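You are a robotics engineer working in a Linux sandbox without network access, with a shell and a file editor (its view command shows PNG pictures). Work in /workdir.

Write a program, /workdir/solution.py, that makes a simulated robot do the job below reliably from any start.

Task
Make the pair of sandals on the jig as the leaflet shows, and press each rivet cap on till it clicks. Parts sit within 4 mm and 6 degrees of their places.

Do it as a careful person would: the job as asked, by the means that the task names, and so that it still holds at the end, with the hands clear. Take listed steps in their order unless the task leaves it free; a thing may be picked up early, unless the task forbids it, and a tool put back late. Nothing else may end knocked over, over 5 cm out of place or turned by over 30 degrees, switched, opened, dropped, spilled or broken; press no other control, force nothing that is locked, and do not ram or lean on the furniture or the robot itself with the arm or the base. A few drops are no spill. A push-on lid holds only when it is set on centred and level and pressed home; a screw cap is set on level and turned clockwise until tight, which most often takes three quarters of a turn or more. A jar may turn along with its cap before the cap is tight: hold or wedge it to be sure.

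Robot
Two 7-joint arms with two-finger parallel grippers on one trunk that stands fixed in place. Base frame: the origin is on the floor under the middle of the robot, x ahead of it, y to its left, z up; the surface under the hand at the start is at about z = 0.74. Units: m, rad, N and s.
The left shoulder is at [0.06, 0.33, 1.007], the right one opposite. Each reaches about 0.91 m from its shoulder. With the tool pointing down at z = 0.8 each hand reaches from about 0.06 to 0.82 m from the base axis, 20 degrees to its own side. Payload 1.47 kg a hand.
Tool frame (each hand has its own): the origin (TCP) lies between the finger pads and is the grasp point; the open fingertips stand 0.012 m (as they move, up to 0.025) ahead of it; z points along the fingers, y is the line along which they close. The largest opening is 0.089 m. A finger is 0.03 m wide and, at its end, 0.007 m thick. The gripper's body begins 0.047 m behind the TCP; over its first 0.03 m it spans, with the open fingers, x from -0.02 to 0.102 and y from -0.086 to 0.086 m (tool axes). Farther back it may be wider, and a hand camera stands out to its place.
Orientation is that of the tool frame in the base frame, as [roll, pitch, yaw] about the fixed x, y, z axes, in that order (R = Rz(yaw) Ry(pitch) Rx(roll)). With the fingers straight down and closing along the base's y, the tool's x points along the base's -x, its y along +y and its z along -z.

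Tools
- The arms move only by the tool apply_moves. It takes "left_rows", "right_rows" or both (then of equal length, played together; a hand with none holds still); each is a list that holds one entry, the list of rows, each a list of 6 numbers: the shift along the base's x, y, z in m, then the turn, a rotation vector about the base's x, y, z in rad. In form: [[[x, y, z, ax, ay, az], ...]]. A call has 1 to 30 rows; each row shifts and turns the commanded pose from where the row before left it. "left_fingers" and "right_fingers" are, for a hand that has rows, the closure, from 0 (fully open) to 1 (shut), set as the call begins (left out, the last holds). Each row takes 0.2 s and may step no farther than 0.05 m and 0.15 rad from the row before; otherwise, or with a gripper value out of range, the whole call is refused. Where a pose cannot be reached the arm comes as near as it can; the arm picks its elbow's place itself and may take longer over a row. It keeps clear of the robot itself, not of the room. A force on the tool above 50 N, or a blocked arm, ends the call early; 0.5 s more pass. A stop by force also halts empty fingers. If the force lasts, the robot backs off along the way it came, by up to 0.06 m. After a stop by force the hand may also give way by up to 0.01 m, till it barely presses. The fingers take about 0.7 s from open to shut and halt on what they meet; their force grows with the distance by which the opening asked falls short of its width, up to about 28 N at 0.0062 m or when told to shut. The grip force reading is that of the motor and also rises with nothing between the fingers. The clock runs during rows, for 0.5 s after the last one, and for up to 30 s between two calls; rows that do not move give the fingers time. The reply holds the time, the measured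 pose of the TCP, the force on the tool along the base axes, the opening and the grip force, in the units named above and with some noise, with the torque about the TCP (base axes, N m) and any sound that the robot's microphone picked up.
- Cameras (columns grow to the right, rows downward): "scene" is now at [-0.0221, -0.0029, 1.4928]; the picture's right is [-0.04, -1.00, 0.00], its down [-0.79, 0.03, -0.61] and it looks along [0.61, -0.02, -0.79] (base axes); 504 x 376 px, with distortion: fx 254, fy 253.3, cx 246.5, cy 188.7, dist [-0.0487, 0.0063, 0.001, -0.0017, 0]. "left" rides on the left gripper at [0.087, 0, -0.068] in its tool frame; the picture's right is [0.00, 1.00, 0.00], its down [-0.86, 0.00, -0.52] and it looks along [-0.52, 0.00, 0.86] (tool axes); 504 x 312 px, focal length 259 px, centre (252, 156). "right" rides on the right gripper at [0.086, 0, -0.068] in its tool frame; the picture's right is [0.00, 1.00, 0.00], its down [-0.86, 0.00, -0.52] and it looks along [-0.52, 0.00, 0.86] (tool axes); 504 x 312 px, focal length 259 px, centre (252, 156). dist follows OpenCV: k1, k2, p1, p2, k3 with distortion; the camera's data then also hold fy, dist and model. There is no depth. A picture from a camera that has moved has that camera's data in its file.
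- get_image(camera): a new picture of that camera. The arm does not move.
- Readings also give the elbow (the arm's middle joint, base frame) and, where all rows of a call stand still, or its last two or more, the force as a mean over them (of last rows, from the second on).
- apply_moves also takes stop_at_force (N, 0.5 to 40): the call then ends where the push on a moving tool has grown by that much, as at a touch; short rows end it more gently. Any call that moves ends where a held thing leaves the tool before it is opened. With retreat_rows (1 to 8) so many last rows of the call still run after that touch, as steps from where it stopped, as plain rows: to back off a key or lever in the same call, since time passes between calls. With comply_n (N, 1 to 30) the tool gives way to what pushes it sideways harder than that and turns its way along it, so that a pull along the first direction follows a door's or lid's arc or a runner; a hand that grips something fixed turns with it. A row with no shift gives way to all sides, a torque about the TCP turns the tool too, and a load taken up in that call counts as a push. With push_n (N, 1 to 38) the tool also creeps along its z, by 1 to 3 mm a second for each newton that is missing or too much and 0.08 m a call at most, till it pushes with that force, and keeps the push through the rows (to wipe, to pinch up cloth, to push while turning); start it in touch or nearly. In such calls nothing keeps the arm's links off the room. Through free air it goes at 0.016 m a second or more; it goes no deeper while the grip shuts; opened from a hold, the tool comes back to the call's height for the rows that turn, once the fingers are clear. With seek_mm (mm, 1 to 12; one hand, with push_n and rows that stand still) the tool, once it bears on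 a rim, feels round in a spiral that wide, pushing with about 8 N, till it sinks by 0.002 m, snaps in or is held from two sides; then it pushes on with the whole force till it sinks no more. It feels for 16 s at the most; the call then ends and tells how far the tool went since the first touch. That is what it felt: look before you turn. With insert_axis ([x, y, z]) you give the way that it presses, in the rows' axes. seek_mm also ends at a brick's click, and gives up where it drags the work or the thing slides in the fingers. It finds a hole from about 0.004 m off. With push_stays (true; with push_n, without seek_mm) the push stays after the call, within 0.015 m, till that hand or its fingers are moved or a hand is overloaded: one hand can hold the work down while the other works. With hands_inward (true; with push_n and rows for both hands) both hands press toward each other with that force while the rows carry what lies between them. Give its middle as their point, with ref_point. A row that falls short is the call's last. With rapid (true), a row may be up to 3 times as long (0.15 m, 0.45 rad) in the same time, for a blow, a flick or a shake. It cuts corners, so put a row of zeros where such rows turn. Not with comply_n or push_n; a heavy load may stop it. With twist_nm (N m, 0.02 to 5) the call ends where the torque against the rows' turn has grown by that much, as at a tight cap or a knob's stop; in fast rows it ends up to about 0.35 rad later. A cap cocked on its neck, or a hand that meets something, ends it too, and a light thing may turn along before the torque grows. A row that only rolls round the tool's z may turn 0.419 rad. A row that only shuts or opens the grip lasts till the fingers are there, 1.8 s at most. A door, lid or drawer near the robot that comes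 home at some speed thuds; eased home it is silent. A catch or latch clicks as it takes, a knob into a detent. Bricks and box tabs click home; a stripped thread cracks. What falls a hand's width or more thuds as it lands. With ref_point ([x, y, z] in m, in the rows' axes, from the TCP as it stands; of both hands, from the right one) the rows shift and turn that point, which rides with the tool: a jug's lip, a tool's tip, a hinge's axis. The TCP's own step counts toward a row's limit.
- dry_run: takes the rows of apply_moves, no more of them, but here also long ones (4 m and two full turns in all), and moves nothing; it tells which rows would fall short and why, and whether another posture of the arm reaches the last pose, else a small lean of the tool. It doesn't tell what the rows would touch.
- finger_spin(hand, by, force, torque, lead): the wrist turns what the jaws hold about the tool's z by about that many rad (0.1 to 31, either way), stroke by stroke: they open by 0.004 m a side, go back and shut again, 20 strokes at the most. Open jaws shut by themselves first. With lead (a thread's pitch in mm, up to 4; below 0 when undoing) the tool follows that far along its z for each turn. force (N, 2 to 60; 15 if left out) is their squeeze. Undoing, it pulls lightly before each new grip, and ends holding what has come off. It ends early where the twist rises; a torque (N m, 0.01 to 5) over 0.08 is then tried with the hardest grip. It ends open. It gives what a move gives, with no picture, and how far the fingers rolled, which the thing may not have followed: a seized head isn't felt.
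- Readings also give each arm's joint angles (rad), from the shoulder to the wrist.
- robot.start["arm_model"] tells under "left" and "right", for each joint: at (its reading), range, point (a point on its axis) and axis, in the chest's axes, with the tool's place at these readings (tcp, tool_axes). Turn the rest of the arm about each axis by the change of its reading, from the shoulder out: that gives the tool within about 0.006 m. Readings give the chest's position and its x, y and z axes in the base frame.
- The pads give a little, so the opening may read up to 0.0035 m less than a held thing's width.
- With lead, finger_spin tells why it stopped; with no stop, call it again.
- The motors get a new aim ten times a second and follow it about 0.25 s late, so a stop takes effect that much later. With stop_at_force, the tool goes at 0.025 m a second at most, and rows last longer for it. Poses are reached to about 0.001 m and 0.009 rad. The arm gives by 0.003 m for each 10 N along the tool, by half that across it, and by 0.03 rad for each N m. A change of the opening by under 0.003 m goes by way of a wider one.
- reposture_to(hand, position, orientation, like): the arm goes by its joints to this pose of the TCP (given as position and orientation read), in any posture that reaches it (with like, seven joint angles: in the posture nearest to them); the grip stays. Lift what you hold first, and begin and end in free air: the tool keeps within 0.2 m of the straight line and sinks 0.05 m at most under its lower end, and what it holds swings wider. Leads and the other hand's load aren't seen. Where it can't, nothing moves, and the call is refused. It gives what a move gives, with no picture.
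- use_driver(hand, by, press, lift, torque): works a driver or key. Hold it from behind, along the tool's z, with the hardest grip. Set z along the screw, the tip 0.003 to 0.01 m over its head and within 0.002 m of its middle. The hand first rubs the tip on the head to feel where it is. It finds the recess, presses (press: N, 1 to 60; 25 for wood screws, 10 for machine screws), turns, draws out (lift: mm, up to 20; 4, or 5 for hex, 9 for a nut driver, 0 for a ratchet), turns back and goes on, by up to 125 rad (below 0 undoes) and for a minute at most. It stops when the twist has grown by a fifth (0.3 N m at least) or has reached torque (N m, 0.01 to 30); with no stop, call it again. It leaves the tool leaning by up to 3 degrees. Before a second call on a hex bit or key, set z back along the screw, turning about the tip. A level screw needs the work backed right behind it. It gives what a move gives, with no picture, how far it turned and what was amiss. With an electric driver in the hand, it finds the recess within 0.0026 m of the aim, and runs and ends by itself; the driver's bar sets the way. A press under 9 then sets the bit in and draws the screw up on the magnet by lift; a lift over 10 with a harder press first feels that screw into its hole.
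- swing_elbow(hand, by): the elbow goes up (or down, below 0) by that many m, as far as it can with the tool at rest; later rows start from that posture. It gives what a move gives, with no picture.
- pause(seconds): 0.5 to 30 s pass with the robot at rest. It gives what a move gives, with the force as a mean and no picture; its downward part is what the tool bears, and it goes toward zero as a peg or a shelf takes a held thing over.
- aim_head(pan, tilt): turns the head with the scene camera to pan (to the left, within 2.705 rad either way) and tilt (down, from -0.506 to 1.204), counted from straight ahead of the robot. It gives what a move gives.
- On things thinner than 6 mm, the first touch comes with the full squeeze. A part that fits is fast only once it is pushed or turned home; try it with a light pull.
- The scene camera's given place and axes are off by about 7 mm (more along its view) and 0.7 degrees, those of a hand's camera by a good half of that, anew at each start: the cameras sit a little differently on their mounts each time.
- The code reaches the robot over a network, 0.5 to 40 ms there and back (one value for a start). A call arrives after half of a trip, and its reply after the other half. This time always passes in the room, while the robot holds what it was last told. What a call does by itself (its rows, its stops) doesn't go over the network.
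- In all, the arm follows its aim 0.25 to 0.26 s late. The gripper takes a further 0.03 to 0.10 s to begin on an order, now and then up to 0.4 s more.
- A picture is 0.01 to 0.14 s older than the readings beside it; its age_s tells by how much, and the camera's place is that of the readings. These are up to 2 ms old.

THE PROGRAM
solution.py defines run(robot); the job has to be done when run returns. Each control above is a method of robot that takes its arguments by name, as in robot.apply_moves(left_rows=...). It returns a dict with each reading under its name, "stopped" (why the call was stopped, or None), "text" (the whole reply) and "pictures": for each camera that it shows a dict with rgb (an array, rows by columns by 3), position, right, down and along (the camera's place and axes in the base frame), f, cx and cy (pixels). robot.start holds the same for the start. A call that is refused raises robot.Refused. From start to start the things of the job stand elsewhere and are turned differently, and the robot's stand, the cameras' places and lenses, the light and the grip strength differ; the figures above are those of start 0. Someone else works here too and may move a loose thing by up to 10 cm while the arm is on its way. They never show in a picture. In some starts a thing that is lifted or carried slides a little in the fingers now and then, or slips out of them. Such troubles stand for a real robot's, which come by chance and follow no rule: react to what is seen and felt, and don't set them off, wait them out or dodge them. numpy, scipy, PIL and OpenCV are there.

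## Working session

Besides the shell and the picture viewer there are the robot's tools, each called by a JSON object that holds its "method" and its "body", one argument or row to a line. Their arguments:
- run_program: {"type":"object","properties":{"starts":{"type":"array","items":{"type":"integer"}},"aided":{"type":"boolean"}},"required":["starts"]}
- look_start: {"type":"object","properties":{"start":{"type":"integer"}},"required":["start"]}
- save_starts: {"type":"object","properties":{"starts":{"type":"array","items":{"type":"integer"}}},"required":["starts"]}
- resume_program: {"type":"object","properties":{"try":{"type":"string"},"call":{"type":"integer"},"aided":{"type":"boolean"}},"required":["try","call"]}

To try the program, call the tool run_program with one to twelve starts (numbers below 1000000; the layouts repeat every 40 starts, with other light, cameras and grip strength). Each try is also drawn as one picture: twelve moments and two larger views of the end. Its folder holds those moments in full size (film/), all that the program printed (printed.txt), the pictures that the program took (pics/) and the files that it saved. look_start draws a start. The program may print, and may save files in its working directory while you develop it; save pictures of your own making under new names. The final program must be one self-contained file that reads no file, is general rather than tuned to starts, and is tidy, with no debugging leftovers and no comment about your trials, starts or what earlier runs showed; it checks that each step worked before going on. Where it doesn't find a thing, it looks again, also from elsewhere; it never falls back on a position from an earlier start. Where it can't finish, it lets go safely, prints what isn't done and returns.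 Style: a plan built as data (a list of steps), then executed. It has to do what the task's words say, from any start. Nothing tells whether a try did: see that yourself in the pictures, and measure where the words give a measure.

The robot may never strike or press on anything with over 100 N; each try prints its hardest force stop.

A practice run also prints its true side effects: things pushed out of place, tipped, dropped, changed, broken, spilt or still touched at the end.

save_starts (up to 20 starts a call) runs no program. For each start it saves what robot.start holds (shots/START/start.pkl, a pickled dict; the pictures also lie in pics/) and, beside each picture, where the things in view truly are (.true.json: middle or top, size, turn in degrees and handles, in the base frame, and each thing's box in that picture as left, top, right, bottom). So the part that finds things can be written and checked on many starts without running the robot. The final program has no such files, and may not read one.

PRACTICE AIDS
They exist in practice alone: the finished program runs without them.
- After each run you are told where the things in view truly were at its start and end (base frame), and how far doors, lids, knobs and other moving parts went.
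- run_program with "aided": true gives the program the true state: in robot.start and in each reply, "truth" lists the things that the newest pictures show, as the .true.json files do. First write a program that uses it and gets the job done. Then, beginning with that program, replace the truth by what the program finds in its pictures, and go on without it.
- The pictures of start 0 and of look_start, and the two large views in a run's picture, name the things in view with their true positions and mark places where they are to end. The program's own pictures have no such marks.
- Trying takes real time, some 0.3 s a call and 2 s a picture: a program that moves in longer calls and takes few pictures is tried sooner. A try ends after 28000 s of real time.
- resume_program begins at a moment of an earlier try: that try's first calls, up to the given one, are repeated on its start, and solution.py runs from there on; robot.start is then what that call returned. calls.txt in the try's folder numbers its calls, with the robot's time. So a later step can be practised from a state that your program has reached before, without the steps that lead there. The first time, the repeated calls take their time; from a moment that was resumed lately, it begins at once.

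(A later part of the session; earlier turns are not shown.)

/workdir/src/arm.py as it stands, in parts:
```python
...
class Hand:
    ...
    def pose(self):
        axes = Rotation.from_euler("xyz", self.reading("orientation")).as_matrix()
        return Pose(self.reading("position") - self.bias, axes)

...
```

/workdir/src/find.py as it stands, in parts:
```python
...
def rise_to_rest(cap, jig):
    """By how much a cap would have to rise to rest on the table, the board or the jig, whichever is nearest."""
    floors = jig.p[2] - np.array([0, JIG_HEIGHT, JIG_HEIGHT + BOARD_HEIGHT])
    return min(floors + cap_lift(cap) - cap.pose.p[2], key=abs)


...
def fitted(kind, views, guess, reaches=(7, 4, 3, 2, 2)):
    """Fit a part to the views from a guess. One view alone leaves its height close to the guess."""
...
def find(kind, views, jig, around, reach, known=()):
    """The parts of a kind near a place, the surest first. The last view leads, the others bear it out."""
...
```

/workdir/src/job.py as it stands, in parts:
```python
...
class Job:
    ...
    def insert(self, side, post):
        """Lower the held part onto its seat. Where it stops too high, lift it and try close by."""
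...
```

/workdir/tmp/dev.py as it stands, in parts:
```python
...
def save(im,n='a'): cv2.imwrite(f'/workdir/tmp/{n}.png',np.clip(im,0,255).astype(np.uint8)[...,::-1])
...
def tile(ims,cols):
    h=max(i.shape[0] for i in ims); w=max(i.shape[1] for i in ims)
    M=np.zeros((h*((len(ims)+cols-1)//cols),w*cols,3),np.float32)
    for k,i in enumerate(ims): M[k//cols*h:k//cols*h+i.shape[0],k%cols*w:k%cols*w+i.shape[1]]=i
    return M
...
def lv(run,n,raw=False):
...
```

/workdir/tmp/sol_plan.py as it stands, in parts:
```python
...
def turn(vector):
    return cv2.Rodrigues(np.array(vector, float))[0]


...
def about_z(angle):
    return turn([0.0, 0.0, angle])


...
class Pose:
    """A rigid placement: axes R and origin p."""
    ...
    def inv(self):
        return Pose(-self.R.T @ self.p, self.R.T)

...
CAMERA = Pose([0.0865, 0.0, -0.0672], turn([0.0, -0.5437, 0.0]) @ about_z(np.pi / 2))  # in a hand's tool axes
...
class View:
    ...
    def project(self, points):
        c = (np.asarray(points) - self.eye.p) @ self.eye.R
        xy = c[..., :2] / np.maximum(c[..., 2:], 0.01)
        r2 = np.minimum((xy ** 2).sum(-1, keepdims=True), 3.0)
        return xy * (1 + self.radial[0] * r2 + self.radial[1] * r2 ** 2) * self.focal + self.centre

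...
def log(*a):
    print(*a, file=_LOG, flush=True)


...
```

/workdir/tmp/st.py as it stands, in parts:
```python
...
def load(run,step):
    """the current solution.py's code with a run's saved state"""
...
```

```bash
cd /workdir && cat src/parts.py; for s in 41 42 44 75; do ./L 034_start$s | grep -B22 -A14 "^TROUBLE" | grep -vE "jig \[|bore|\[pic" | cut -c1-140 | head -50; echo ------; done
```

```text
from see import *

# ---------------------------------------------------------------- the parts
# Sandal axes: x from heel to toe, y to the left, z up from the underside. Outlines are the left foot's, in 0.1 mm.

OUTLINE = np.reshape([
    -997, 48, -997, -44, -986, -88, -976, -117, -962, -145, -945, -171, -922, -193, -858, -234, -799, -251,
    -572, -252, -498, -242, -470, -244, -457, -249, -435, -267, -420, -290, -414, -319, -411, -393, -408, -409,
    -394, -437, -372, -460, -345, -476, -313, -482, -282, -478, -254, -465, -231, -444, -215, -418, -208, -389,
    -206, -361, -208, -286, -205, -256, -201, -240, -185, -213, -173, -203, -147, -190, -118, -186, -89, -186,
    -17, -200, 136, -260, 283, -334, 306, -353, 323, -382, 331, -452, 342, -480, 361, -505, 388, -521, 402, -527,
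    434, -531, 465, -525, 492, -510, 514, -487, 528, -459, 536, -415, 542, -402, 557, -377, 568, -369, 609, -352,
    696, -328, 766, -300, 833, -266, 910, -218, 958, -181, 968, -169, 997, -114, 997, 67, 993, 83, 967, 121,
    945, 142, 847, 212, 783, 251, 676, 304, 592, 337, 565, 351, 545, 373, 534, 401, 530, 446, 515, 488, 494, 509,
    470, 525, 427, 534, 398, 529, 370, 516, 359, 507, 340, 483, 334, 470, 319, 413, 311, 399, 301, 386, 273, 370,
    245, 361, 156, 346, 98, 332, -31, 292, -101, 282, -102, 315, -112, 326, -127, 328, -137, 341, -151, 347,
    -188, 335, -205, 355, -214, 417, -229, 442, -250, 462, -261, 471, -290, 480, -320, 481, -349, 475, -363, 468,
    -387, 449, -403, 422, -412, 393, -415, 333, -425, 306, -443, 283, -469, 268, -484, 264, -620, 262, -650, 265,
    -710, 263, -799, 254, -842, 240, -870, 227, -908, 203, -942, 172, -960, 148, -975, 121], (-1, 2)) * 1e-4
LINER = np.reshape([
    -957, 32, -959, -28, -957, -43, -940, -101, -918, -140, -898, -162, -886, -172, -834, -202, -790, -213,
    -655, -215, -565, -213, -506, -203, -389, -175, -330, -166, -181, -149, -92, -147, -5, -162, 149, -223,
    296, -297, 311, -299, 626, -299, 671, -296, 741, -270, 835, -222, 909, -172, 932, -152, 941, -140, 955, -114,
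    957, -99, 956, 65, 940, 89, 910, 121, 811, 188, 665, 265, 581, 298, 567, 301, 132, 297, 45, 273, -12, 254,
    -85, 238, -129, 230, -249, 220, -323, 218, -413, 219, -533, 226, -608, 227, -713, 223, -743, 218, -787, 214,
    -845, 197, -894, 164, -916, 143, -931, 117, -948, 76], (-1, 2)) * 1e-4
SIDES = {"left": 1, "right": -1}
POSTS = np.array([[0.043, 0.043], [0.043, -0.043], [-0.031, 0.038], [-0.031, -0.038]])
POST_RADIUS, POST_TOP, HOLE_RADIUS = 0.0023, 0.030, 0.0033
SOLE_HEIGHT, BED_HEIGHT, EAR_HEIGHT, EAR_RADIUS = 0.0118, 0.010, 0.0024, 0.009
CAP_RADIUS, CAP_WALL, CAP_HEIGHT, CAP_BORE = 0.0064, 0.0077, 0.009, 0.0026
STRAPS = {  # half span, height and width of the arch; place along the sandal; half distance of the holes
    "red": (0.0315, 0.0286, 0.026, 0.043, 0.043),
    "brown": (0.0267, 0.0466, 0.020, -0.031, 0.038),
}
JIG_HALF, JIG_HEIGHT, POCKET_Y, POCKET_DEPTH, POCKET_PLAY = (0.118, 0.128), 0.020, 0.062, 0.004, 0.001
BOARD_X, BOARD_SIDE, BOARD_HEIGHT = (-0.2, 0.13), 0.4, 0.009  # like the table's edges, counted from the jig
TABLE_FRONT, TABLE_SIDE, RACK_END, RACK_SIDE = -0.242, 0.495, -0.037, -0.504


def for_side(outline, side):
    return outline if side == "left" else (outline * [1, -1])[::-1]


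def jig_shape():
    shape = Shape()
    shape.add_rim(np.array([[1, 1], [-1, 1], [-1, -1], [1, -1]]) * JIG_HALF, 0, 1, "blue", True, 0.005)
    for side in SIDES:
        shape.add_rim(pocket_outline(side)[::-1], 0, 1, "blue", True)
    return shape


def pocket_outline(side):
    points, along = resample(for_side(OUTLINE, side), 0.001)
    return points + POCKET_PLAY * along[:, ::-1] * [1, -1] + [0, SIDES[side] * POCKET_Y]


def add_posts(shape, low):
    for post in POSTS:
        shape.add_wall(circle(post, POST_RADIUS, 36), low, POST_TOP - 0.002, "brass", 4)
        shape.add_rim(circle(post, 0.0014), POST_TOP - 0.0005, 1, "brass", step=0.0012)
        shape.add_solid(circle(post, POST_RADIUS - 0.0004, 8), SOLE_HEIGHT, POST_TOP - 0.001)


def sole_shape(side, sunk=0.0):
    shape, outline = Shape(), for_side(OUTLINE, side)
    shape.add_rim(outline, SOLE_HEIGHT - 0.0003, 1, "black")
    shape.add_rim(outline, sunk + 0.0004, -1, "black")
    shape.add_solid(outline, sunk + 0.0004, SOLE_HEIGHT - 0.0003)
    add_posts(shape, SOLE_HEIGHT + 0.004)
    return shape


def footbed_shape(side, holes=True):
    shape = Shape()
    shape.add_rim(for_side(LINER, side), BED_HEIGHT + 0.0002, 1, "cream", True, 0.0025)
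    for post in POSTS if holes else ():
        shape.add_rim(circle(post, HOLE_RADIUS + 0.0001)[::-1], BED_HEIGHT - 0.0002, 1, "light", True, 0.0013)
    shape.add_solid(for_side(OUTLINE, side), 0, BED_HEIGHT)
    return shape


def strap_shape(colour):
    span, height, width, _, hole = STRAPS[colour]
    shape, band = Shape(), Pose(R=[[0, 0, 1], [1, 0, 0], [0, 1, 0]])
    arc = np.c_[np.cos(np.linspace(0, np.pi, 25)), np.sin(np.linspace(0, np.pi, 25))]
    outer, inner = (np.r_[[[a, 0]], arc * [a, b - 0.0035] + [0, 0.0035], [[-a, 0]]]
                    for a, b in ((span, height), (span - 0.0027, height - 0.0027)))
    for line in (outer, inner[::-1]):
        shape.add_wall(line, -width / 2, width / 2, colour, 5, band, False)
        for facing in (-1, 1):
            shape.add_rim(line, facing * width / 2, facing, colour, step=0.0025, frame=band, closed=False)
    shape.add_solid(np.r_[outer, inner[::-1]], -width / 2, width / 2, band)
    ear = np.r_[[[EAR_RADIUS, span]], arc[::2] * EAR_RADIUS + [0, hole], [[-EAR_RADIUS, span]]]
    eye = circle([0, hole], HOLE_RADIUS, 16)[::-1]
    for end in (Pose(), Pose(R=about_z(np.pi))):
        for facing, z in ((-1, 0), (1, EAR_HEIGHT)):
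            shape.add_rim(ear, z, facing, colour, step=0.0018, frame=end, closed=False)
            shape.add_rim(eye, z, facing, colour, step=0.0013, frame=end)
        shape.add_solid(np.r_[ear, ear[:1], eye, eye[:1]], 0, EAR_HEIGHT, end)
    return shape


def cap_shape():
    """Counted from the middle of its wall, with z toward the closed end."""
    shape, ring = Shape(), circle([0, 0], CAP_RADIUS, 32)
    for facing in (-1, 1):
        shape.add_rim(ring, facing * CAP_WALL / 2, facing, "brass", step=0.001)
    shape.add_wall(ring, -CAP_WALL / 2, CAP_WALL / 2, "brass", 6)
    shape.add_solid(ring[::2], -CAP_WALL / 2, CAP_WALL / 2)
    return shape


JIG = jig_shape()
SHAPES = {"cap": cap_shape(),
          **{f"{side} sole": sole_shape(side) for side in SIDES},
          **{f"{side} footbed": footbed_shape(side) for side in SIDES},
          **{f"{colour} strap": strap_shape(colour) for colour in STRAPS}}


def floor_under(jig, point):
    """The height of the jig, the board or the table at a place."""
    x, y, _ = jig.inv()(point)
    if abs(x) < JIG_HALF[0] and abs(y) < JIG_HALF[1]:
        return jig.p[2]
    on_board = BOARD_X[0] < x < BOARD_X[1] and abs(y) < BOARD_SIDE
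    return jig.p[2] - JIG_HEIGHT - (0 if on_board else BOARD_HEIGHT)


def on_table(jig, point):
    x, y, _ = jig.inv()(point)
    return TABLE_FRONT - 0.03 < x < 0.26 and abs(y) < TABLE_SIDE + 0.03
   held cap 0.91 [ 0.1  0.  -0.1 -0.  -2.1  0. ] [-6.7  0.2 22.1]
   inserted [0.4 0. ] [ 0.1 -1.2  7.6  0.4  2.5  3.3]
   sought [ 0.6 -2.   7.5  4.4  1.5  1.3] []
   held cap 0.79 [ 0.2  0.  -0.1 -0.  -2.3 -0. ] [-6.5  0.2 22. ]
   inserted [-0.9  1.2] [ -0.7   0.    7.7 -11.6  -2.7  -3.4]
   sought [-1.1  2.4  7.5 -5.6  1.5 -1.5] []
   held cap 0.83 [ 0.1  0.  -0.1 -0.  -1.3 -0. ] [-6.6  0.2 22. ]
   inserted [-0.9 -1.2] [ 0.6 -0.1  8.2  2.8  1.3  1.6]
   sought [ 0.7 -0.9  7.8  3.8 -0.7  1.6] []
   held cap 0.91 [ 0.   0.  -0.1 -0.  -0.6  0. ] [-6.6  0.3 22. ]
   inserted [-3.3  0. ] [-0.5  1.8  7.3 -2.6  1.5  1.7]
   sought [ 0.   3.4  6.6 -0.6 -2.7 -0.2] []
   held cap 0.9 [ 0.1  0.  -0.2  0.  -2.6 -0. ] [-6.4  0.3 21.7]
   held cap 0.82 [ 0.1  0.  -0.2  0.  -2.1 -0. ] [-6.3  0.3 21.6]
   inserted [1.5 0. ] [ 0.7 -2.1  8.6  4.1  2.5  3.8]
   sought [ 0.9 -2.9  8.3 -0.9  2.4  3.8] []
TROUBLE the cap does not go onto its seat
   state 50 (at 50, call 524, cpu 116)
   seen cap 0.82 [ 0.3618 -0.0507  0.7426] tilt 0  None
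   seen cap 0.8 [ 0.3627 -0.0508  0.7451] tilt 89 confirmed [0.86, 0.88]
   seen cap 0.8 [ 0.3627 -0.0508  0.7451] tilt 89 confirmed [0.91, 0.93]
move left cap aside [0.495 0.163 0.771]
   held cap 1.0 [ 0.1 -0.  -0.5  0.   3.  -0. ] [-9.6 -0.  19.5]
   held cap 1.0 [-0.2  0.   0.1  0.  -3.4  0. ] [-9.8  0.  19.6]
   seen cap 0.8 [0.4849 0.1561 0.7516] tilt 0  None
   seen cap 0.86 [0.4849 0.1562 0.7516] tilt 0 confirmed [0.96, 0.98]
------
   held left sole 0.83 [ 0.   0.  -0.1  0.6  0.4  0.3] [64.7  0.8 28.3]
   held left sole 0.82 [ 0.1  0.  -0.1  1.4  0.2 -0. ] [64.8  0.8 28.3]
   inserted [0. 0.] [ 0.7 -0.5  2.3  5.3 -4.  -1.3]
   held left sole 0.8 [-0.   0.1 -0.4 -3.5  6.7  2.1] [64.8  1.  27.9]
   inserted [0. 0.] [-0.2  0.2 -0.3 -2.3  1.3 -2.7]
   check left sole 0.45 [ 0.   0.1 -0.5 -0.2  0.6 -3. ] high -0.5 0.75
   sandal [ 0.1 61.8 -4.5] -0.0048
== right sole on the right sandal (step 5, call 91, cpu 26)
   seen right sole 0.94 [ 0.6001 -0.1498  0.7629] tilt 0  None
   seen right sole 0.94 [ 0.6    -0.1499  0.7632] tilt 0 confirmed [0.95, 0.96]
move left right sole seat [ 0.527 -0.006  0.793]
   held right sole 0.93 [-0.8 -0.5  0.   7.  -3.9  4.6] [64.3 -0.5 29.1]
   held right sole 0.92 [ 0.  -0.   0.   1.1  0.5 -0.4] [64.3 -0.5 29.1]
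   held right sole 0.88 [ 0.1 -0.  -0.1 -0.3 -0.1 -0.3] [64.4 -0.5 29. ]
   inserted [0. 0.] [ -0.5   0.7   1.1   6.9 -11.1   2. ]
   check right sole 0.51 [-0.3  0.9  1.5 25.7 -9.8  0.9] high 3.3 0.86
TROUBLE the right sole does not sit right
   state 50 (at 50, call 114, cpu 29)
   seen right sole 0.9 [ 0.59   -0.0056  0.7813] tilt 1  None
   seen right sole 0.87 [ 0.59   -0.0058  0.7812] tilt 1 confirmed [0.9, 0.85]
move left right sole seat [ 0.527 -0.006  0.793]
   held right sole 0.9 [-0.4 -0.7  0.5 10.8 -3.6  1.8] [62.2 -0.7 28.2]
   held right sole 0.92 [-0.  -0.   0.1  0.4 -0.3  0.6] [62.2 -0.7 28.3]
   held right sole 0.89 [ 0.  -0.  -0.1 -0.3 -0.3 -0.6] [62.2 -0.7 28.2]
   inserted [0. 0.] [ 0.4 -0.9 -0.1 -2.  -0.4 -1.9]
   check right sole 0.49 [ 0.3 -0.6  0.1 -7.9 -1.9  0.6] high 0.6 0.82
   sandal [  0.1 -62.7  -3.9] 0.0007
== left footbed on the left sandal (step 6, call 137, cpu 31)
--
   inserted [0. 0.] [-0.4  0.3  7.1  1.4  1.2  5.1]
   held brown strap 0.85 [ -0.3   0.    0.4   1.3 -10.1  -0.1] [-1.8  0.3 61.7]
   inserted [0. 0.] [ 0.6  0.8 -0.8 -0.5 -4.1 -5.4]
   check brown strap 0.74 [  0.9   0.1  -1.2 -31.8 -19.  -23.1] high 0.3 0.77
== cap 1 of the left sandal (step 12, call 299, cpu 52)
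   seen cap 0.79 [0.4553 0.2941 0.7529] tilt 0  None
   seen cap 0.84 [0.4547 0.2935 0.7529] tilt 0 confirmed [0.93, 1.0]
move left cap seat [0.634 0.168 0.818]
   held cap 1.0 [-0.   0.1  1.1 -0.   4.3 -0. ] [-7.7  0.1 25.9]
   held cap 0.94 [-0.3 -0.   0.3 -0.   6.9 -0. ] [-8.   0.  26.3]
   held cap 0.82 [ 0.3  0.  -0.   0.  -5.9  0. ] [-7.7  0.  26.2]
   inserted [-0.9  0. ] [ 0.5 -0.8  3.  -6.  -1.1 -2.3]
   sought [ 1.6 -1.1  2.5 -9.1 -6.1 -2.2] []
   pressed [ 3.4 -0.9  2.7 -9.1 -8.1 -4.2] []
   tips [ 0.1  0.3 -4.7 -3.  -2.  -1. ] []
   tips [ 1.3  0.3 -4.8 -2.1 -5.  -2.9] []
TROUBLE the cap did not click
   state 51 (at 51, call 327, cpu 56)
   seen cap 0.83 [0.4207 0.2852 0.7529] tilt 0  None
   seen cap 0.83 [0.4208 0.2846 0.7529] tilt 0 confirmed [0.93, 0.99]
move left cap seat [0.634 0.168 0.818]
------
   inserted [0. 0.] [ 1.3 -0.2  8.  -3.4  0.9 -4.9]
   held red strap 0.88 [ 0.   0.  -0.1 -0.2 -0.1 -0.2] [ 1.4 -0.6 41.1]
   inserted [0. 0.] [-0.6  0.1  7.5  5.5  2.6  2.4]
   held red strap 0.92 [-0.  -0.1 -0.1  0.8 -2.   3.4] [ 1.4 -0.7 41. ]
   inserted [-1.3  0. ] [-0.8 -1.4  7.1 -2.5 -2.5  1.3]
   held red strap 0.93 [ 0.1 -0.1 -0.1  2.1  1.4  2.6] [ 1.5 -0.7 40.9]
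   inserted [1.3 0. ] [-0.6  0.7  6.4 -2.   0.6 -2.9]
   held red strap 0.94 [-0.1 -0.   0.1 -1.2 -5.   0.3] [ 1.4 -0.7 41. ]
   inserted [0.  1.2] [ 1.7 -1.   8.2  3.  -0.6  5. ]
   held red strap 0.9 [ 0.1  0.  -0.1  0.4  6.7 -0.1] [ 1.4 -0.7 41. ]
   inserted [ 0.  -1.2] [-1.   0.9  6.2  1.6 -0.2 -4.6]
   held red strap 0.89 [-0.1  0.1  0.1 -1.1 -5.8 -2.3] [ 1.3 -0.7 41.1]
   inserted [-2.4  0. ] [ 1.1 -2.1  8.3 -4.2 -1.3  0.2]
   held red strap 0.9 [ 0.1  0.   0.  -0.5  4.1  0.5] [ 1.4 -0.7 41.1]
   inserted [2.4 0. ] [-1.   2.9  8.  -0.2 -1.9 -0. ]
TROUBLE the red strap does not go onto its seat
   state 50 (at 50, call 236, cpu 42)
   seen red strap 0.91 [0.4301 0.355  0.7599] tilt 21  None
   seen red strap 0.93 [0.4298 0.355  0.7588] tilt 21 confirmed [0.97, 0.96]
move left red strap seat [0.684 0.066 0.828]
   held red strap 0.98 [-0.1  0.1 -1.1 -1.4  9.1  5.8] [-1.   0.1 40.4]
   held red strap 0.96 [-0.1 -0.   0.  -2.6  0.5  0.9] [-1.   0.1 40.4]
   held red strap 0.97 [ 0.1  0.  -0.1 -1.4  1.5 -0.3] [-1.   0.1 40.2]
   inserted [0. 0.] [0.8 0.8 7.5 1.1 3.3 1.6]
   held red strap 0.95 [ 0.1  0.  -0.1  1.3  0.9 -1.1] [-0.9  0.1 40.2]
   inserted [0. 0.] [-0.7  0.2  5.9  0.2 -7.  -5.6]
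   held red strap 0.96 [-0.1 -0.   0.2 -0.  -2.4 -0.1] [-1.   0.1 40.4]
------
== right footbed on the right sandal (step 7, call 145, cpu 37)
   seen right footbed 1.0 [ 0.4493 -0.3317  0.7543] tilt 0  None
   seen right footbed 1.0 [ 0.4493 -0.3315  0.7541] tilt 0 confirmed [1.0, 1.0]
move right right footbed seat [ 0.375 -0.056  0.801]
   held right footbed 1.0 [-0.1 -0.7  0.2 -5.2 -1.   3.3] [63.  -0.7 23.5]
   held right footbed 1.0 [ 0.  -0.   0.  -1.  -0.1 -0.7] [63.  -0.7 23.5]
   held right footbed 1.0 [-0.  -0.   0.   0.  -0.1 -0.2] [63.  -0.7 23.5]
   inserted [0. 0.] [ 0.2 -0.1 -0.3  1.2  3.  -1.4]
   check right footbed 0.7 [-0.1 -0.1  0.1  0.2  1.8 -0.2] high 0.3 0.98
== red strap on the left sandal (step 8, call 171, cpu 41)
   seen red strap 0.95 [0.2902 0.343  0.7634] tilt 0  None
   seen red strap 0.95 [0.2901 0.3432 0.7636] tilt 0 confirmed [0.99, 0.99]
move left red strap seat [0.483 0.056 0.825]
   held red strap 0.99 [ -0.1   0.5  -0.1 -10.7  -9.8  -0.9] [-6.1  0.5 40. ]
   held red strap 0.92 [-0.3  0.1 -0.  -8.3 -2.3 -5. ] [-6.4  0.6 40. ]
   held red strap 0.97 [  0.    0.1   0.6  -2.7 -19.7  -2. ] [-6.3  0.7 40.7]
   inserted [0. 0.] [-0.2  0.4  0.8 -2.2  1.4 -1.3]
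   check red strap 0.88 [  -0.     0.5   -0.2 -124.1    6.2  -11.4] high 6.2 0.94
TROUBLE the red strap does not sit right
   state 50 (at 50, call 199, cpu 48)
   seen red strap 0.89 [0.4827 0.0681 0.8008] tilt 4  None
   seen red strap 0.88 [0.4828 0.0668 0.801 ] tilt 0 confirmed [0.86, 0.92]
move left red strap seat [0.483 0.067 0.828]
   held red strap 0.93 [ 0.5 -0.  -0.4  3.3 11.6 -0.7] [ 1.1 -0.  42. ]
   held red strap 0.9 [-0.2 -0.   0.3  2.2 -2.6 -0.8] [ 0.9 -0.1 42.3]
   held red strap 0.92 [-0.1  0.   0.1  4.4  0.4 -1.6] [ 0.8 -0.1 42.3]
   inserted [0. 0.] [-0.1  0.1  0.   1.1  1.5 -2.4]
   check red strap 0.88 [-0.4 -0.  -0.8 -2.8 -3.  -7. ] high -0.6 0.9
== red strap on the right sandal (step 9, call 224, cpu 51)
   seen red strap 0.96 [ 0.2318 -0.2218  0.7594] tilt 5  None
   seen red strap 0.95 [ 0.2318 -0.2222  0.7598] tilt 6 confirmed [0.99, 0.99]
------
```

```bash
cd /workdir && echo "tips usage:"; grep -h -B3 "^   tips" runs/02[5-9]*/log.txt runs/03*/log.txt | grep -E "^   (tips|pressed)" | cut -c1-100 | head -20; echo; grep -h "^   pressed" runs/029*/log.txt runs/030*/log.txt runs/034*/log.txt | wc -l; ./L 034_start42 | awk '/== cap 1 of the left/,0' | grep -E "==|seen|move|survey|TROUBLE|pressed" | cut -c1-170 | head -70
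```

```text
tips usage:
   tips [ 1.3 -0.3 -4.6 -5.  -5.2 -2. ] []
   tips [ 0.3  0.6 -4.5  1.  -0.  -6. ] []
   tips [ 0.1  0.3 -4.7 -3.  -2.  -1. ] []
   tips [ 1.3  0.3 -4.8 -2.1 -5.  -2.9] []
   tips [ 1.   1.  -0.1 -2.  -5.2 -2. ] ['snap']

168
== cap 1 of the left sandal (step 12, call 299, cpu 52)
   seen cap 0.79 [0.4553 0.2941 0.7529] tilt 0  None
   seen cap 0.84 [0.4547 0.2935 0.7529] tilt 0 confirmed [0.93, 1.0]
move left cap seat [0.634 0.168 0.818]
   pressed [ 3.4 -0.9  2.7 -9.1 -8.1 -4.2] []
TROUBLE the cap did not click
   seen cap 0.83 [0.4207 0.2852 0.7529] tilt 0  None
   seen cap 0.83 [0.4208 0.2846 0.7529] tilt 0 confirmed [0.93, 0.99]
move left cap seat [0.634 0.168 0.818]
   pressed [-0.  -2.3 -1.   4.8  7.   2. ] ['snap']
== cap 2 of the left sandal (step 13, call 361, cpu 68)
   seen cap 0.91 [0.3683 0.0781 0.7439] tilt 0  None
   seen cap 0.91 [0.3683 0.0783 0.7439] tilt 0 confirmed [1.0, 1.0]
move right cap seat [0.634 0.066 0.818]
   pressed [ 0.8  2.  -0.4  2.7 -1.5 -0. ] ['snap']
== cap 3 of the left sandal (step 14, call 386, cpu 72)
   seen cap 0.89 [0.38   0.0059 0.7439] tilt 0  None
   seen cap 0.87 [0.3799 0.0063 0.7439] tilt 0 confirmed [1.0, 1.0]
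move left cap seat [0.56  0.164 0.818]
   pressed [ 0.4 -0.9 -0.2  1.8  2.  -6. ] ['snap']
== cap 4 of the left sandal (step 15, call 417, cpu 77)
   seen cap 0.92 [ 0.3948 -0.033   0.7529] tilt 0  None
   seen cap 0.88 [ 0.3952 -0.0331  0.7529] tilt 0 confirmed [0.98, 0.98]
move right cap seat [0.56  0.072 0.818]
   pressed [-0.2  1.1  0.1  0.8 -3.6  1.6] ['snap']
== cap 1 of the right sandal (step 16, call 441, cpu 82)
   seen cap 0.88 [ 0.5069 -0.2308  0.7529] tilt 0  None
   seen cap 0.91 [ 0.507  -0.2309  0.7529] tilt 0 confirmed [1.0, 0.99]
move right cap seat [0.634 0.044 0.818]
   pressed [ 0.3 -0.8 -0.5  2.8 -0.4 -3.4] ['snap']
== cap 2 of the right sandal (step 17, call 463, cpu 86)
   seen cap 0.93 [ 0.3699 -0.2203  0.7452] tilt 179  None
   seen cap 0.92 [ 0.3698 -0.2202  0.7452] tilt 179 confirmed [1.0, 1.0]
move right cap aside [ 0.48  -0.207  0.773]
   REFUSED reposture_to right [ 0.48  -0.207  0.884] [-3.14 -1.22 -1.57] [ 0.9  0.6 -0.2  1.8 -0.7  1.7  2.5]  it found no way there; nothing moved
   REFUSED reposture_to right [ 0.48  -0.207  0.884] [-3.14 -1.22 -1.57] [ 0.7  0.6  0.   1.8 -0.8  1.8  2.6]  it found no way there; nothing moved
   seen cap 0.88 [ 0.4795 -0.2227  0.7554] tilt 89  None
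   seen cap 0.9 [ 0.48   -0.223   0.7554] tilt 91 confirmed [0.99, 1.0]
   seen cap 0.83 [ 0.4798 -0.2229  0.7554] tilt 91 confirmed [0.99, 0.97]
move right cap aside [ 0.48  -0.208  0.772]
   seen cap 0.93 [ 0.4795 -0.2201  0.7529] tilt 0  None
   seen cap 0.87 [ 0.4798 -0.2202  0.7529] tilt 0 confirmed [0.97, 0.95]
move right cap seat [ 0.634 -0.058  0.818]
   pressed [ 0.4  0.7 -0.3  2.1  0.7 -0.9] ['snap']
== cap 3 of the right sandal (step 18, call 535, cpu 123)
   seen cap 0.83 [ 0.3909 -0.0961  0.7529] tilt 0  None
   seen cap 0.89 [ 0.3913 -0.0966  0.7529] tilt 0 confirmed [0.99, 1.0]
move left cap seat [0.56  0.039 0.818]
   pressed [-0.3 -0.9 -1.5  0.6  1.  -3. ] ['snap']
== cap 4 of the right sandal (step 19, call 559, cpu 127)
   seen cap 0.83 [0.6317 0.2076 0.7529] tilt 0  None
   seen cap 0.85 [0.6315 0.207  0.7529] tilt 0 confirmed [0.89, 0.99]
move left cap seat [ 0.56  -0.053  0.818]
   pressed [ 0.3  0.3 -0.2  7.  -1.2 -5.2] ['snap']
== take the hands away (step 20, call 584, cpu 132)
```

```bash
cd /workdir && awk '/== cap 1 of the left/,/TROUBLE/' runs/034_start42/log.txt | cut -c1-170 | tail -32
```

```text
   t405.3 apply l n5 p[0.455  0.3012 0.7776] w0.0250 f[ 0.2  0.9 -0.2] q[ 0.1  0.1 -0.1  2.5  0.   0.5  1.6] {'stop_at_force': 6}  
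   t406.8 apply l n4 p[0.455  0.3012 0.7777] w0.0127 f[0.2 0.3 0.6] q[ 0.1  0.1 -0.1  2.5  0.   0.5  1.6] {'left_fingers': 1.0}  
   t407.9 apply l n3 p[0.4556 0.3022 0.7971] w0.0127 f[ 0.  -0.1 -0.4] q[ 0.1  0.1 -0.1  2.5  0.   0.6  1.6]   
   [pic v073 left]
   held cap 1.0 [-0.   0.1  1.1 -0.   4.3 -0. ] [-7.7  0.1 25.9]
   t410.9 apply l n12 p[0.633 0.168 0.874] w0.0127 f[ 0.1  0.3 -0.3] q[ 0.3  0.5 -0.   1.6  0.   1.   1.8]   
   [pic v074 left]
   held cap 0.94 [-0.3 -0.   0.3 -0.   6.9 -0. ] [-8.   0.  26.3]
   jig [-0.1  0.9 -0.  -0.  -0.  -0.6] 0.91
   t412.5 apply l n5 p[0.6349 0.1701 0.8306] w0.0127 f[ 0.1 -0.4  0.4] q[ 0.3  0.6 -0.   1.7  0.   0.9  1.8]   
   [pic v075 left]
   held cap 0.82 [ 0.3  0.  -0.   0.  -5.9  0. ] [-7.7  0.  26.2]
   jig [-0.2  1.2 -0.  -0.  -0.   0.3] 1.0
   t413.7 apply l n3 p[0.634  0.1686 0.8303] w0.0127 f[-1.1 -0.1 -0.1] q[ 0.3  0.6 -0.   1.7  0.   0.9  1.8]   
   t414.6 apply l n2 p[0.6341 0.1688 0.8277] w0.0127 f[ 0.6 -0.1 -0.6] q[ 0.3  0.6 -0.   1.7  0.   0.9  1.8]   
   t416.2 apply l n7 p[0.6345 0.1687 0.8233] w0.0127 f[0.8 0.1 0.1] q[ 0.3  0.6 -0.   1.7  0.   0.9  1.8] {'stop_at_force': 3} stopped in row 6 (left hand): the force on 
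   inserted [-0.9  0. ] [ 0.5 -0.8  3.  -6.  -1.1 -2.3]
   t417.9 apply l n6 p[0.6355 0.1684 0.8228] w0.0127 f[-0.9  0.1  6.9] q[ 0.3  0.6 -0.   1.7  0.   0.9  1.8] {'push_n': 8, 'comply_n': 2}  
   sought [ 1.6 -1.1  2.5 -9.1 -6.1 -2.2] []
   t420.4 apply l n12 p[0.6373 0.1686 0.823 ] w0.0127 f[-0.8 -0.5  1.6] q[ 0.3  0.6 -0.   1.7  0.   0.9  1.8] {'stop_at_force': 12} stopped in row 10 (left hand): the for
   pressed [ 3.4 -0.9  2.7 -9.1 -8.1 -4.2] []
   t421.7 apply l n3 p[0.6374 0.1683 0.8221] w0.0240 f[-0.5 -0.2 -0.1] q[ 0.3  0.6 -0.   1.7  0.   0.9  1.8] {'left_fingers': 0.722}  
   t422.6 apply l n2 p[0.6386 0.1694 0.8519] w0.0240 f[-0.5 -0.3  0.1] q[ 0.3  0.5 -0.   1.6  0.   0.9  1.8]   
   t423.9 apply l n4 p[0.635  0.169  0.8348] w0.0001 f[ 0.2  0.2 -0.1] q[ 0.3  0.6 -0.   1.7  0.   0.9  1.8] {'left_fingers': 1.0}  
   t428.0 apply l n22 p[0.6339 0.1699 0.8188] w0.0001 f[-0.2 -0.2  1.4] q[ 0.3  0.6 -0.   1.7  0.   0.9  1.8] {'stop_at_force': 15} stopped in row 18 (left hand): the for
   tips [ 0.1  0.3 -4.7 -3.  -2.  -1. ] []
   t429.1 apply l n3 p[0.6343 0.1689 0.8434] w0.0001 f[-0.3 -0.2  0.5] q[ 0.3  0.5 -0.   1.7  0.   0.9  1.8]   
   t430.4 apply l n4 p[0.6337 0.1693 0.8353] w0.0001 f[ 0.4  0.2 -0.1] q[ 0.3  0.6 -0.   1.7  0.   0.9  1.8] {'left_fingers': 1.0}  
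   t435.3 apply l n22 p[0.6351 0.1699 0.8187] w0.0001 f[-0.5  0.6  1.4] q[ 0.3  0.6 -0.   1.7  0.   0.9  1.8] {'stop_at_force': 25} stopped in row 22 (left hand): the for
   tips [ 1.3  0.3 -4.8 -2.1 -5.  -2.9] []
   t436.4 apply l n3 p[0.6323 0.1681 0.8425] w0.0001 f[-0.1 -0.3  0.3] q[ 0.3  0.5 -0.   1.7  0.   0.9  1.8]   
TROUBLE the cap did not click
```

```bash
cd /workdir && f=$(grep -l "^   tips.*snap" runs/0*/log.txt); echo $f; grep -B16 "^   tips.*snap" $f | cut -c1-200 | tail -18; echo; grep -h "^   held cap" runs/029*/log.txt runs/030*/log.txt runs/034*/log.txt | sed 's/.*\] \[//; s/\]//' | awk '{print int($3+0.5)}' | sort -n | uniq -c | tr '\n' ';'; echo; grep -h -B1 "^   pressed" runs/029*/log.txt runs/030*/log.txt runs/034*/log.txt | grep -o " f\[[^]]*\]" | tr -d 'f[]' | awk '{print int($3)}' | sort -n | uniq -c | tr '\n' ';'
```

```text
runs/017_start5/log.txt runs/034_start79/log.txt
--
runs/034_start79/log.txt-   held cap 0.92 [-0.2 -0.  -0.1 -0.   2.5  0. ] [-8.7 -0.  20.8]
runs/034_start79/log.txt-   jig [-0.1  0.3 -0.   0.  -0.  -0.1] 1.0
runs/034_start79/log.txt-   t642.8 apply r n5 p[0.5839 0.0423 0.8235] w0.0131 f[-0.7 -0.8 -0.8] q[ 0.1  0.9  0.8  1.3 -0.6  1.1 -0.6]   
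runs/034_start79/log.txt-   [pic v100 right]
runs/034_start79/log.txt-   held cap 0.86 [ 0.3  0.1 -0.1 -0.  -3.9  0. ] [-8.4  0.1 20.7]
runs/034_start79/log.txt-   jig [-0.3  0.1 -0.   0.  -0.  -0.2] 1.0
runs/034_start79/log.txt-   t643.8 apply r n2 p[0.5835 0.0441 0.8237] w0.0131 f[ 0.9  0.5 -0.8] q[ 0.1  0.9  0.8  1.3 -0.6  1.1 -0.6]   
runs/034_start79/log.txt-   t644.7 apply r n2 p[0.5835 0.0439 0.8229] w0.0131 f[-0.8 -0.2 -0.3] q[ 0.1  0.9  0.8  1.3 -0.6  1.1 -0.6]   
runs/034_start79/log.txt-   t646.7 apply r n7 p[0.583  0.0433 0.8164] w0.0131 f[-0.2  0.   0. ] q[ 0.1  0.9  0.7  1.4 -0.6  1.1 -0.6] {'stop_at_force': 3} stopped in row 7 (right hand): the force on t
runs/034_start79/log.txt-   inserted [-0.9  0. ] [ 0.9 -1.2  1.  -5.   3.9  0.7]
runs/034_start79/log.txt-   t649.0 apply r n12 p[0.5832 0.0434 0.8161] w0.0131 f[-0.3 -0.4  2.9] q[ 0.1  0.9  0.7  1.4 -0.6  1.1 -0.6] {'stop_at_force': 12} stopped in row 9 (right hand): the force on
runs/034_start79/log.txt-   pressed [ 1.1 -0.9  0.7  2.   1.9 -3.3] []
runs/034_start79/log.txt-   t650.3 apply r n3 p[0.5833 0.0434 0.8151] w0.0246 f[-0.5  0.1 -0.1] q[ 0.1  0.9  0.7  1.4 -0.6  1.1 -0.6] {'right_fingers': 0.718}  
runs/034_start79/log.txt-   t651.2 apply r n2 p[0.5827 0.0438 0.8453] w0.0246 f[ 0.6 -0.5 -0.3] q[ 0.1  0.9  0.8  1.3 -0.6  1.2 -0.6]   
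runs/034_start79/log.txt-   t652.5 apply r n4 p[0.5815 0.045  0.8353] w0.0000 f[-0.1 -0.3  0.1] q[ 0.1  0.9  0.8  1.3 -0.6  1.2 -0.6] {'right_fingers': 1.0}  
runs/034_start79/log.txt-   t656.2 apply r n22 p[0.5831 0.0453 0.8241] w0.0000 f[0.1 1.1 0.7] q[ 0.1  0.9  0.7  1.4 -0.6  1.1 -0.6] {'stop_at_force': 15} stopped in row 16 (right hand): the force on t
runs/034_start79/log.txt:   tips [ 1.   1.  -0.1 -2.  -5.2 -2. ] ['snap']

      2 18;      4 19;     16 20;     32 21;    116 22;    214 23;    131 24;     38 25;     21 26;      4 27;
      5 -1;    107 0;     35 1;      4 2;      1 10;
```

```bash
cd /workdir && awk '/== red strap on the left/,/== red strap on the right/' runs/034_start44/log.txt | grep -vE "^   t" | cut -c1-130 | head -40;  awk '/== red strap on the left/,/== red strap on the right/' runs/034_start44/log.txt | grep -E "inserted|TROUBLE|check|sandal" | tail -9; grep -E "sandal \[|check|calibrated" runs/034_start44/log.txt
```

```text
== red strap on the left sandal (step 8, call 177, cpu 37)
   [pic v042 left]
   seen red strap 0.93 [0.4337 0.3552 0.7598] tilt 6  None
   [pic v043 left]
   seen red strap 0.93 [0.4336 0.3551 0.76  ] tilt 5 confirmed [0.98, 0.87]
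move left red strap seat [0.684 0.066 0.828]
   [pic v044 left]
   held red strap 0.98 [  0.2  -0.4  -0.1  18.  -22.2  -4.6] [ 1.5 -0.4 41. ]
   [pic v045 left]
   held red strap 0.99 [-0.1 -0.1 -0.   5.7  0.4  3.3] [ 1.3 -0.5 41. ]
   jig [ 0.2 -0.   0.  -0.   0.  -0.6] 0.97
   [pic v046 left]
   held red strap 0.9 [ 0.1 -0.   0.1  0.2 -0.9  0.1] [ 1.4 -0.6 41.1]
   jig [ 0.2 -0.  -0.   0.  -0.   0.1] 0.92
   inserted [0. 0.] [ 1.3 -0.2  8.  -3.4  0.9 -4.9]
   [pic v047 left]
   held red strap 0.88 [ 0.   0.  -0.1 -0.2 -0.1 -0.2] [ 1.4 -0.6 41.1]
   jig [ 0.2 -0.  -0.   0.  -0.   0.1] 0.86
   inserted [0. 0.] [-0.6  0.1  7.5  5.5  2.6  2.4]
   [pic v048 left]
   held red strap 0.92 [-0.  -0.1 -0.1  0.8 -2.   3.4] [ 1.4 -0.7 41. ]
   jig [ 0.2 -0.  -0.   0.  -0.  -0.3] 0.98
   inserted [-1.3  0. ] [-0.8 -1.4  7.1 -2.5 -2.5  1.3]
   [pic v049 left]
   held red strap 0.93 [ 0.1 -0.1 -0.1  2.1  1.4  2.6] [ 1.5 -0.7 40.9]
   jig [-0.1 -0.  -0.   0.  -0.   1.3] 0.98
   inserted [1.3 0. ] [-0.6  0.7  6.4 -2.   0.6 -2.9]
   [pic v050 left]
   held red strap 0.94 [-0.1 -0.   0.1 -1.2 -5.   0.3] [ 1.4 -0.7 41. ]
   jig [-0.7  0.  -0.  -0.   0.   0.9] 0.62
   inserted [0.  1.2] [ 1.7 -1.   8.2  3.  -0.6  5. ]
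   [pic v051 left]
   held red strap 0.9 [ 0.1  0.  -0.1  0.4  6.7 -0.1] [ 1.4 -0.7 41. ]
   jig [ 0.2 -0.  -0.   0.  -0.   0.8] 0.94
   inserted [ 0.  -1.2] [-1.   0.9  6.2  1.6 -0.2 -4.6]
   [pic v052 left]
   held red strap 0.89 [-0.1  0.1  0.1 -1.1 -5.8 -2.3] [ 1.3 -0.7 41.1]
   jig [ 0.2 -0.  -0.   0.  -0.   0.2] 1.0
   inserted [-2.4  0. ] [ 1.1 -2.1  8.3 -4.2 -1.3  0.2]
   [pic v053 left]
   inserted [2.4 0. ] [-1.   2.9  8.  -0.2 -1.9 -0. ]
TROUBLE the red strap does not go onto its seat
   inserted [0. 0.] [0.8 0.8 7.5 1.1 3.3 1.6]
   inserted [0. 0.] [-0.7  0.2  5.9  0.2 -7.  -5.6]
   inserted [-1.3  0. ] [ 2.2  1.1  8.   6.6 -1.   1.4]
   inserted [1.3 0. ] [-1.1 -1.7  8.6 -4.3  7.4  3.1]
   inserted [0.  1.2] [-0.8 -0.6  0.3 -6.3 -3.3 -3.9]
   check red strap 0.91 [-0.4  0.  -1.2  1.3 -4.5 -6.3] high -1.1 0.94
== red strap on the right sandal (step 9, call 287, cpu 45)
calibrated right [ 1.1 -1.6  3.1 -2.7  0.9 -2.4 -3.5] [0.6412 0.0044 0.7694] 0.0023 0.94
calibrated left [ 0.4  1.1  3.  -4.6 -2.6 -1.7 -0.4] [0.6407 0.0044 0.769 ] -0.0038 0.94
   check left sole 0.46 [ 0.   0.  -0.1 -6.8  0.6 -1.2] high 0.2 0.77
   sandal [ 0.3 61.7 -4.1] -0.0041
   check right sole 0.47 [ 1.7 -0.1  0.3 -1.2 -1.9 -4. ] high 0.5 0.79
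   sandal [  1.3 -61.6  -3.7] -0.0052
   check left footbed 0.63 [-2.   1.3 -0.2 -1.9  4.7 -1.9] high 0.3 0.97
   check right footbed 0.66 [ 0.6 -0.   0.7  4.6 -0.   2. ] high 0.9 0.99
   check red strap 0.91 [-0.4  0.  -1.2  1.3 -4.5 -6.3] high -1.1 0.94
   check red strap 0.86 [ 0.7  0.3 -1.5 23.3 -3.3 -1.2] high -0.2 0.89
   check brown strap 0.89 [ 0.6  0.3 -0.2  1.6 -4.7  2.6] high -0.1 0.91
   check brown strap 0.84 [ 0.7  0.3 -1.2  5.6 -0.6 15.6] high -0.9 0.86
```

```bash
cd /workdir && awk '/== cap 4 of the right/,/TROUBLE/' runs/034_start41/log.txt | grep -vE "^   t|jig" | cut -c1-130 | head -16; cat tmp/capset.py | head -50; sed -n 40,60p tmp/dev.py
```

```text
== cap 4 of the right sandal (step 19, call 457, cpu 105)
   [pic v103 right]
      bore [1.   0.01 0.  ] [array([], dtype=float64), array([], dtype=float64)]
   seen cap 0.81 [ 0.3613 -0.0482  0.7451] tilt 89  None
   [pic v104 right]
      bore [-0.  0.  1.] [array([], dtype=float64), array([-0.31, -0.46])]
   seen cap 0.75 [ 0.3614 -0.0492  0.7467] tilt 0 confirmed [0.83, 0.89]
move right cap seat [ 0.56  -0.153  0.816]
   [pic v105 right]
   held cap 0.94 [ 0.2  0.  -0.9 -0.  -5.8  0. ] [-7.5  0.  23. ]
   [pic v106 right]
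   held cap 0.94 [ 0.1  0.  -0.  -0.  -2.  -0. ] [-7.3  0.1 22.9]
   [pic v107 right]
   held cap 0.89 [ 0.3  0.  -0.3 -0.  -4.3  0. ] [-7.1  0.1 22.6]
   inserted [-0.9  0. ] [1.  0.6 7.7 1.9 1.4 1.8]
   sought [ 1.5  1.   7.3  4.9 -2.8  1.8] []
import re,glob,pickle,os
out=[]
for f in sorted(glob.glob('/workdir/runs/*/log.txt')):
    run=f.split('/')[-2]
    if int(run[:3])<19: continue
    L=open(f).read().splitlines(); pic=None; top=None
    for l in L:
        m=re.match(r'   \[pic v(\d+) ',l)
        if m: pic=int(m[1])
        m=re.match(r'   seen cap ([\d.]+) \[(.*?)\] tilt (\d+) (confirmed)?',l)
        if m:
            if not m[4]: top=pic
            elif top is not None and os.path.exists(f'/workdir/runs/{run}/v{pic:03d}.pkl'):
                out.append((run,top,pic,[float(x) for x in m[2].split()],int(m[3]))); top=None
pickle.dump(out,open('/workdir/tmp/capset.pkl','wb'))
import collections
print(len(out),collections.Counter(round(o[4]/90)*90 for o in out))
    v=View(pic); v.rd=rd; v.truth=tr
    v.jig=Pose(*jig) if jig else None
    if cal is None: return v
    h=min(('left','right'),key=lambda h:np.linalg.norm(np.array(rd[h+'_position'])-pic['position']))
    v.tool=Pose(rd[h+'_position'],Rotation.from_euler('xyz',rd[h+'_orientation']).as_matrix()); v.h=h; v.opening=rd[h+'_width']
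    if not raw: v.correct(cal[0]).balance(cal[1])
    return v.hide_fingers(v.tool,rd[h+'_width'])
```

```bash
cd /workdir && cat > tmp/x.py <<'EOF'
import sys; sys.path.insert(0,'/workdir/tmp')
from dev import *
from find import *
ims=[]
def crop(v,p,h=32):
    c=np.round(v.project(p)).astype(int); a=np.pad(v.rgb,((h,h),(h,h),(0,0)))
    return cv2.resize(a[c[1]:c[1]+2*h,c[0]:c[0]+2*h],(256,256),interpolation=cv2.INTER_CUBIC)
r='034_start41'
for n in (103,104): ims.append(crop(lv(r,n),np.array([0.362,-0.05,0.746])))
for n in (105,106,107):
    v=lv(r,n); ims.append(crop(v,(v.given@Pose([0.087,0,-0.068],CAMERA.R).inv())([-0.0075,0,0.023])))
import re
L=open(f'/workdir/runs/{r}/log.txt').read()
ns=[int(x) for x in re.findall(r'pic v(\d+) \w+\]\n   held cap',L)][:10:2]
for n in ns:
    v=lv(r,n); ims.append(crop(v,v.tool([-0.0075,0,0.023])))
save(tile(ims,5))
EOF
python3 tmp/x.py
```

```text
(no output)
```

View /workdir/tmp/a.png

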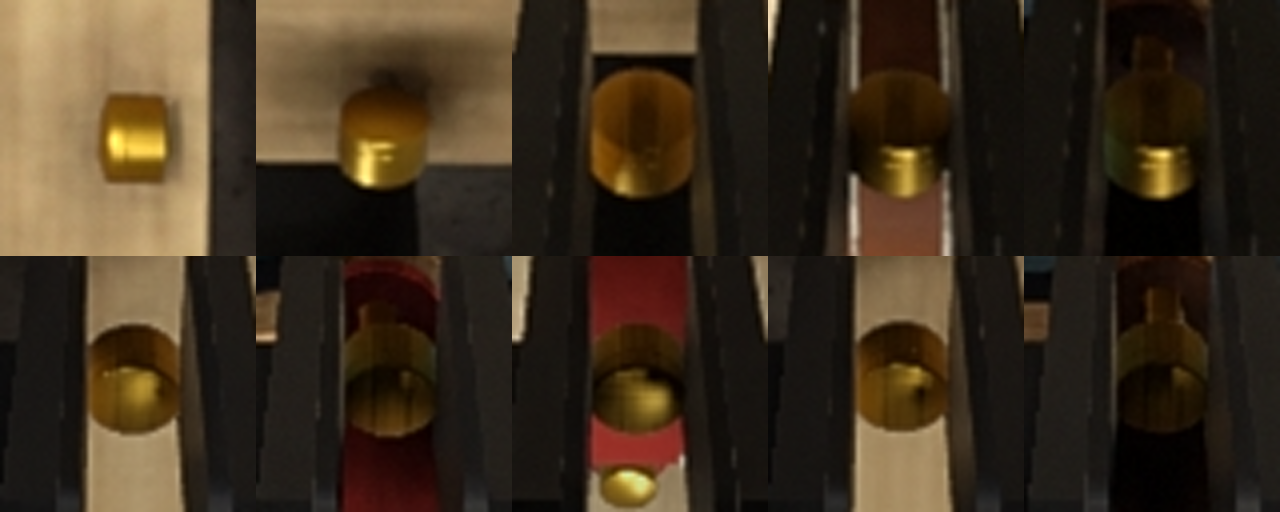

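```bash
cd /workdir && python3 tmp/capset.py && cat > tmp/x.py <<'EOF'
import sys; sys.path.insert(0,'/workdir/tmp')
from dev import *
from find import *
from multiprocessing import Pool
S=pickle.load(open('/workdir/tmp/capset.pkl','rb'))
def one(s):
    run,a,b,p,tilt=s
    try: A,B=lv(run,a),lv(run,b)
    except Exception as e: return None
    jig=B.jig; p=np.array(p)
    t=find('cap',[A],jig,p,0.012); u=find('cap',[A,B],jig,p,0.012)
    if not t or not u: return None
    t,u=t[0],u[0]
    out=[]
    # best of either hypothesis
    lying=[Pose(u.pose.p, about_z(yaw) @ turn([0, np.pi / 2, 0])) for yaw in np.radians(np.arange(0, 180, 20))]
    res={}
    for name,views in (('top',[A]),('both',[A,B])):
        up=fitted('cap',views,Pose(u.pose.p))
        ly=max((fitted('cap',views,q) for q in lying),key=lambda c:c.score)
        res[name]=(up.score,ly.score,rise_to_rest(up,jig)*1e3,rise_to_rest(ly,jig)*1e3)
    w=fitted('cap',[A,B],t.pose)
    return run,a,b,tilt,int(np.degrees(t.pose.tilt)),int(np.degrees(u.pose.tilt)),res,(w.score,rise_to_rest(w,jig)*1e3),u.score
if __name__=='__main__':
    R=[r for r in Pool(4).map(one,S) if r]
    pickle.dump(R,open('/workdir/tmp/R.pkl','wb'))
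    print(len(R))
    for r in R:
        if (abs(r[4]-90)<30)!=(abs(r[5]-90)<30) or (abs(r[3]-90)<30)!=(abs(r[5]-90)<30): print(r[:6],{k:np.round(v,2) for k,v in r[6].items()},np.round(r[7],2),round(r[8],2))
EOF
nproc; time python3 tmp/x.py
```

```text
302 Counter({0: 264, 90: 30, 180: 8})
2
302
('030_start79', 86, 87, 0, 0, 91) {'top': array([ 0.81,  0.77, -3.28, -0.76]), 'both': array([ 0.81,  0.79, -2.64, -0.72])} [ 0.8  -2.45] 0.79
('034_start41', 103, 104, 0, 89, 0) {'top': array([ 0.82,  0.82, -4.14, -1.6 ]), 'both': array([ 0.76,  0.71, -3.97, -1.75])} [ 0.71 -1.64] 0.75
('034_start41', 116, 117, 89, 0, 89) {'top': array([ 0.83,  0.78, -2.95, -0.43]), 'both': array([ 0.71,  0.83, -2.37, -0.37])} [ 0.71 -2.22] 0.8
real	3m0.663s
user	5m52.885s
sys	0m2.794s
```

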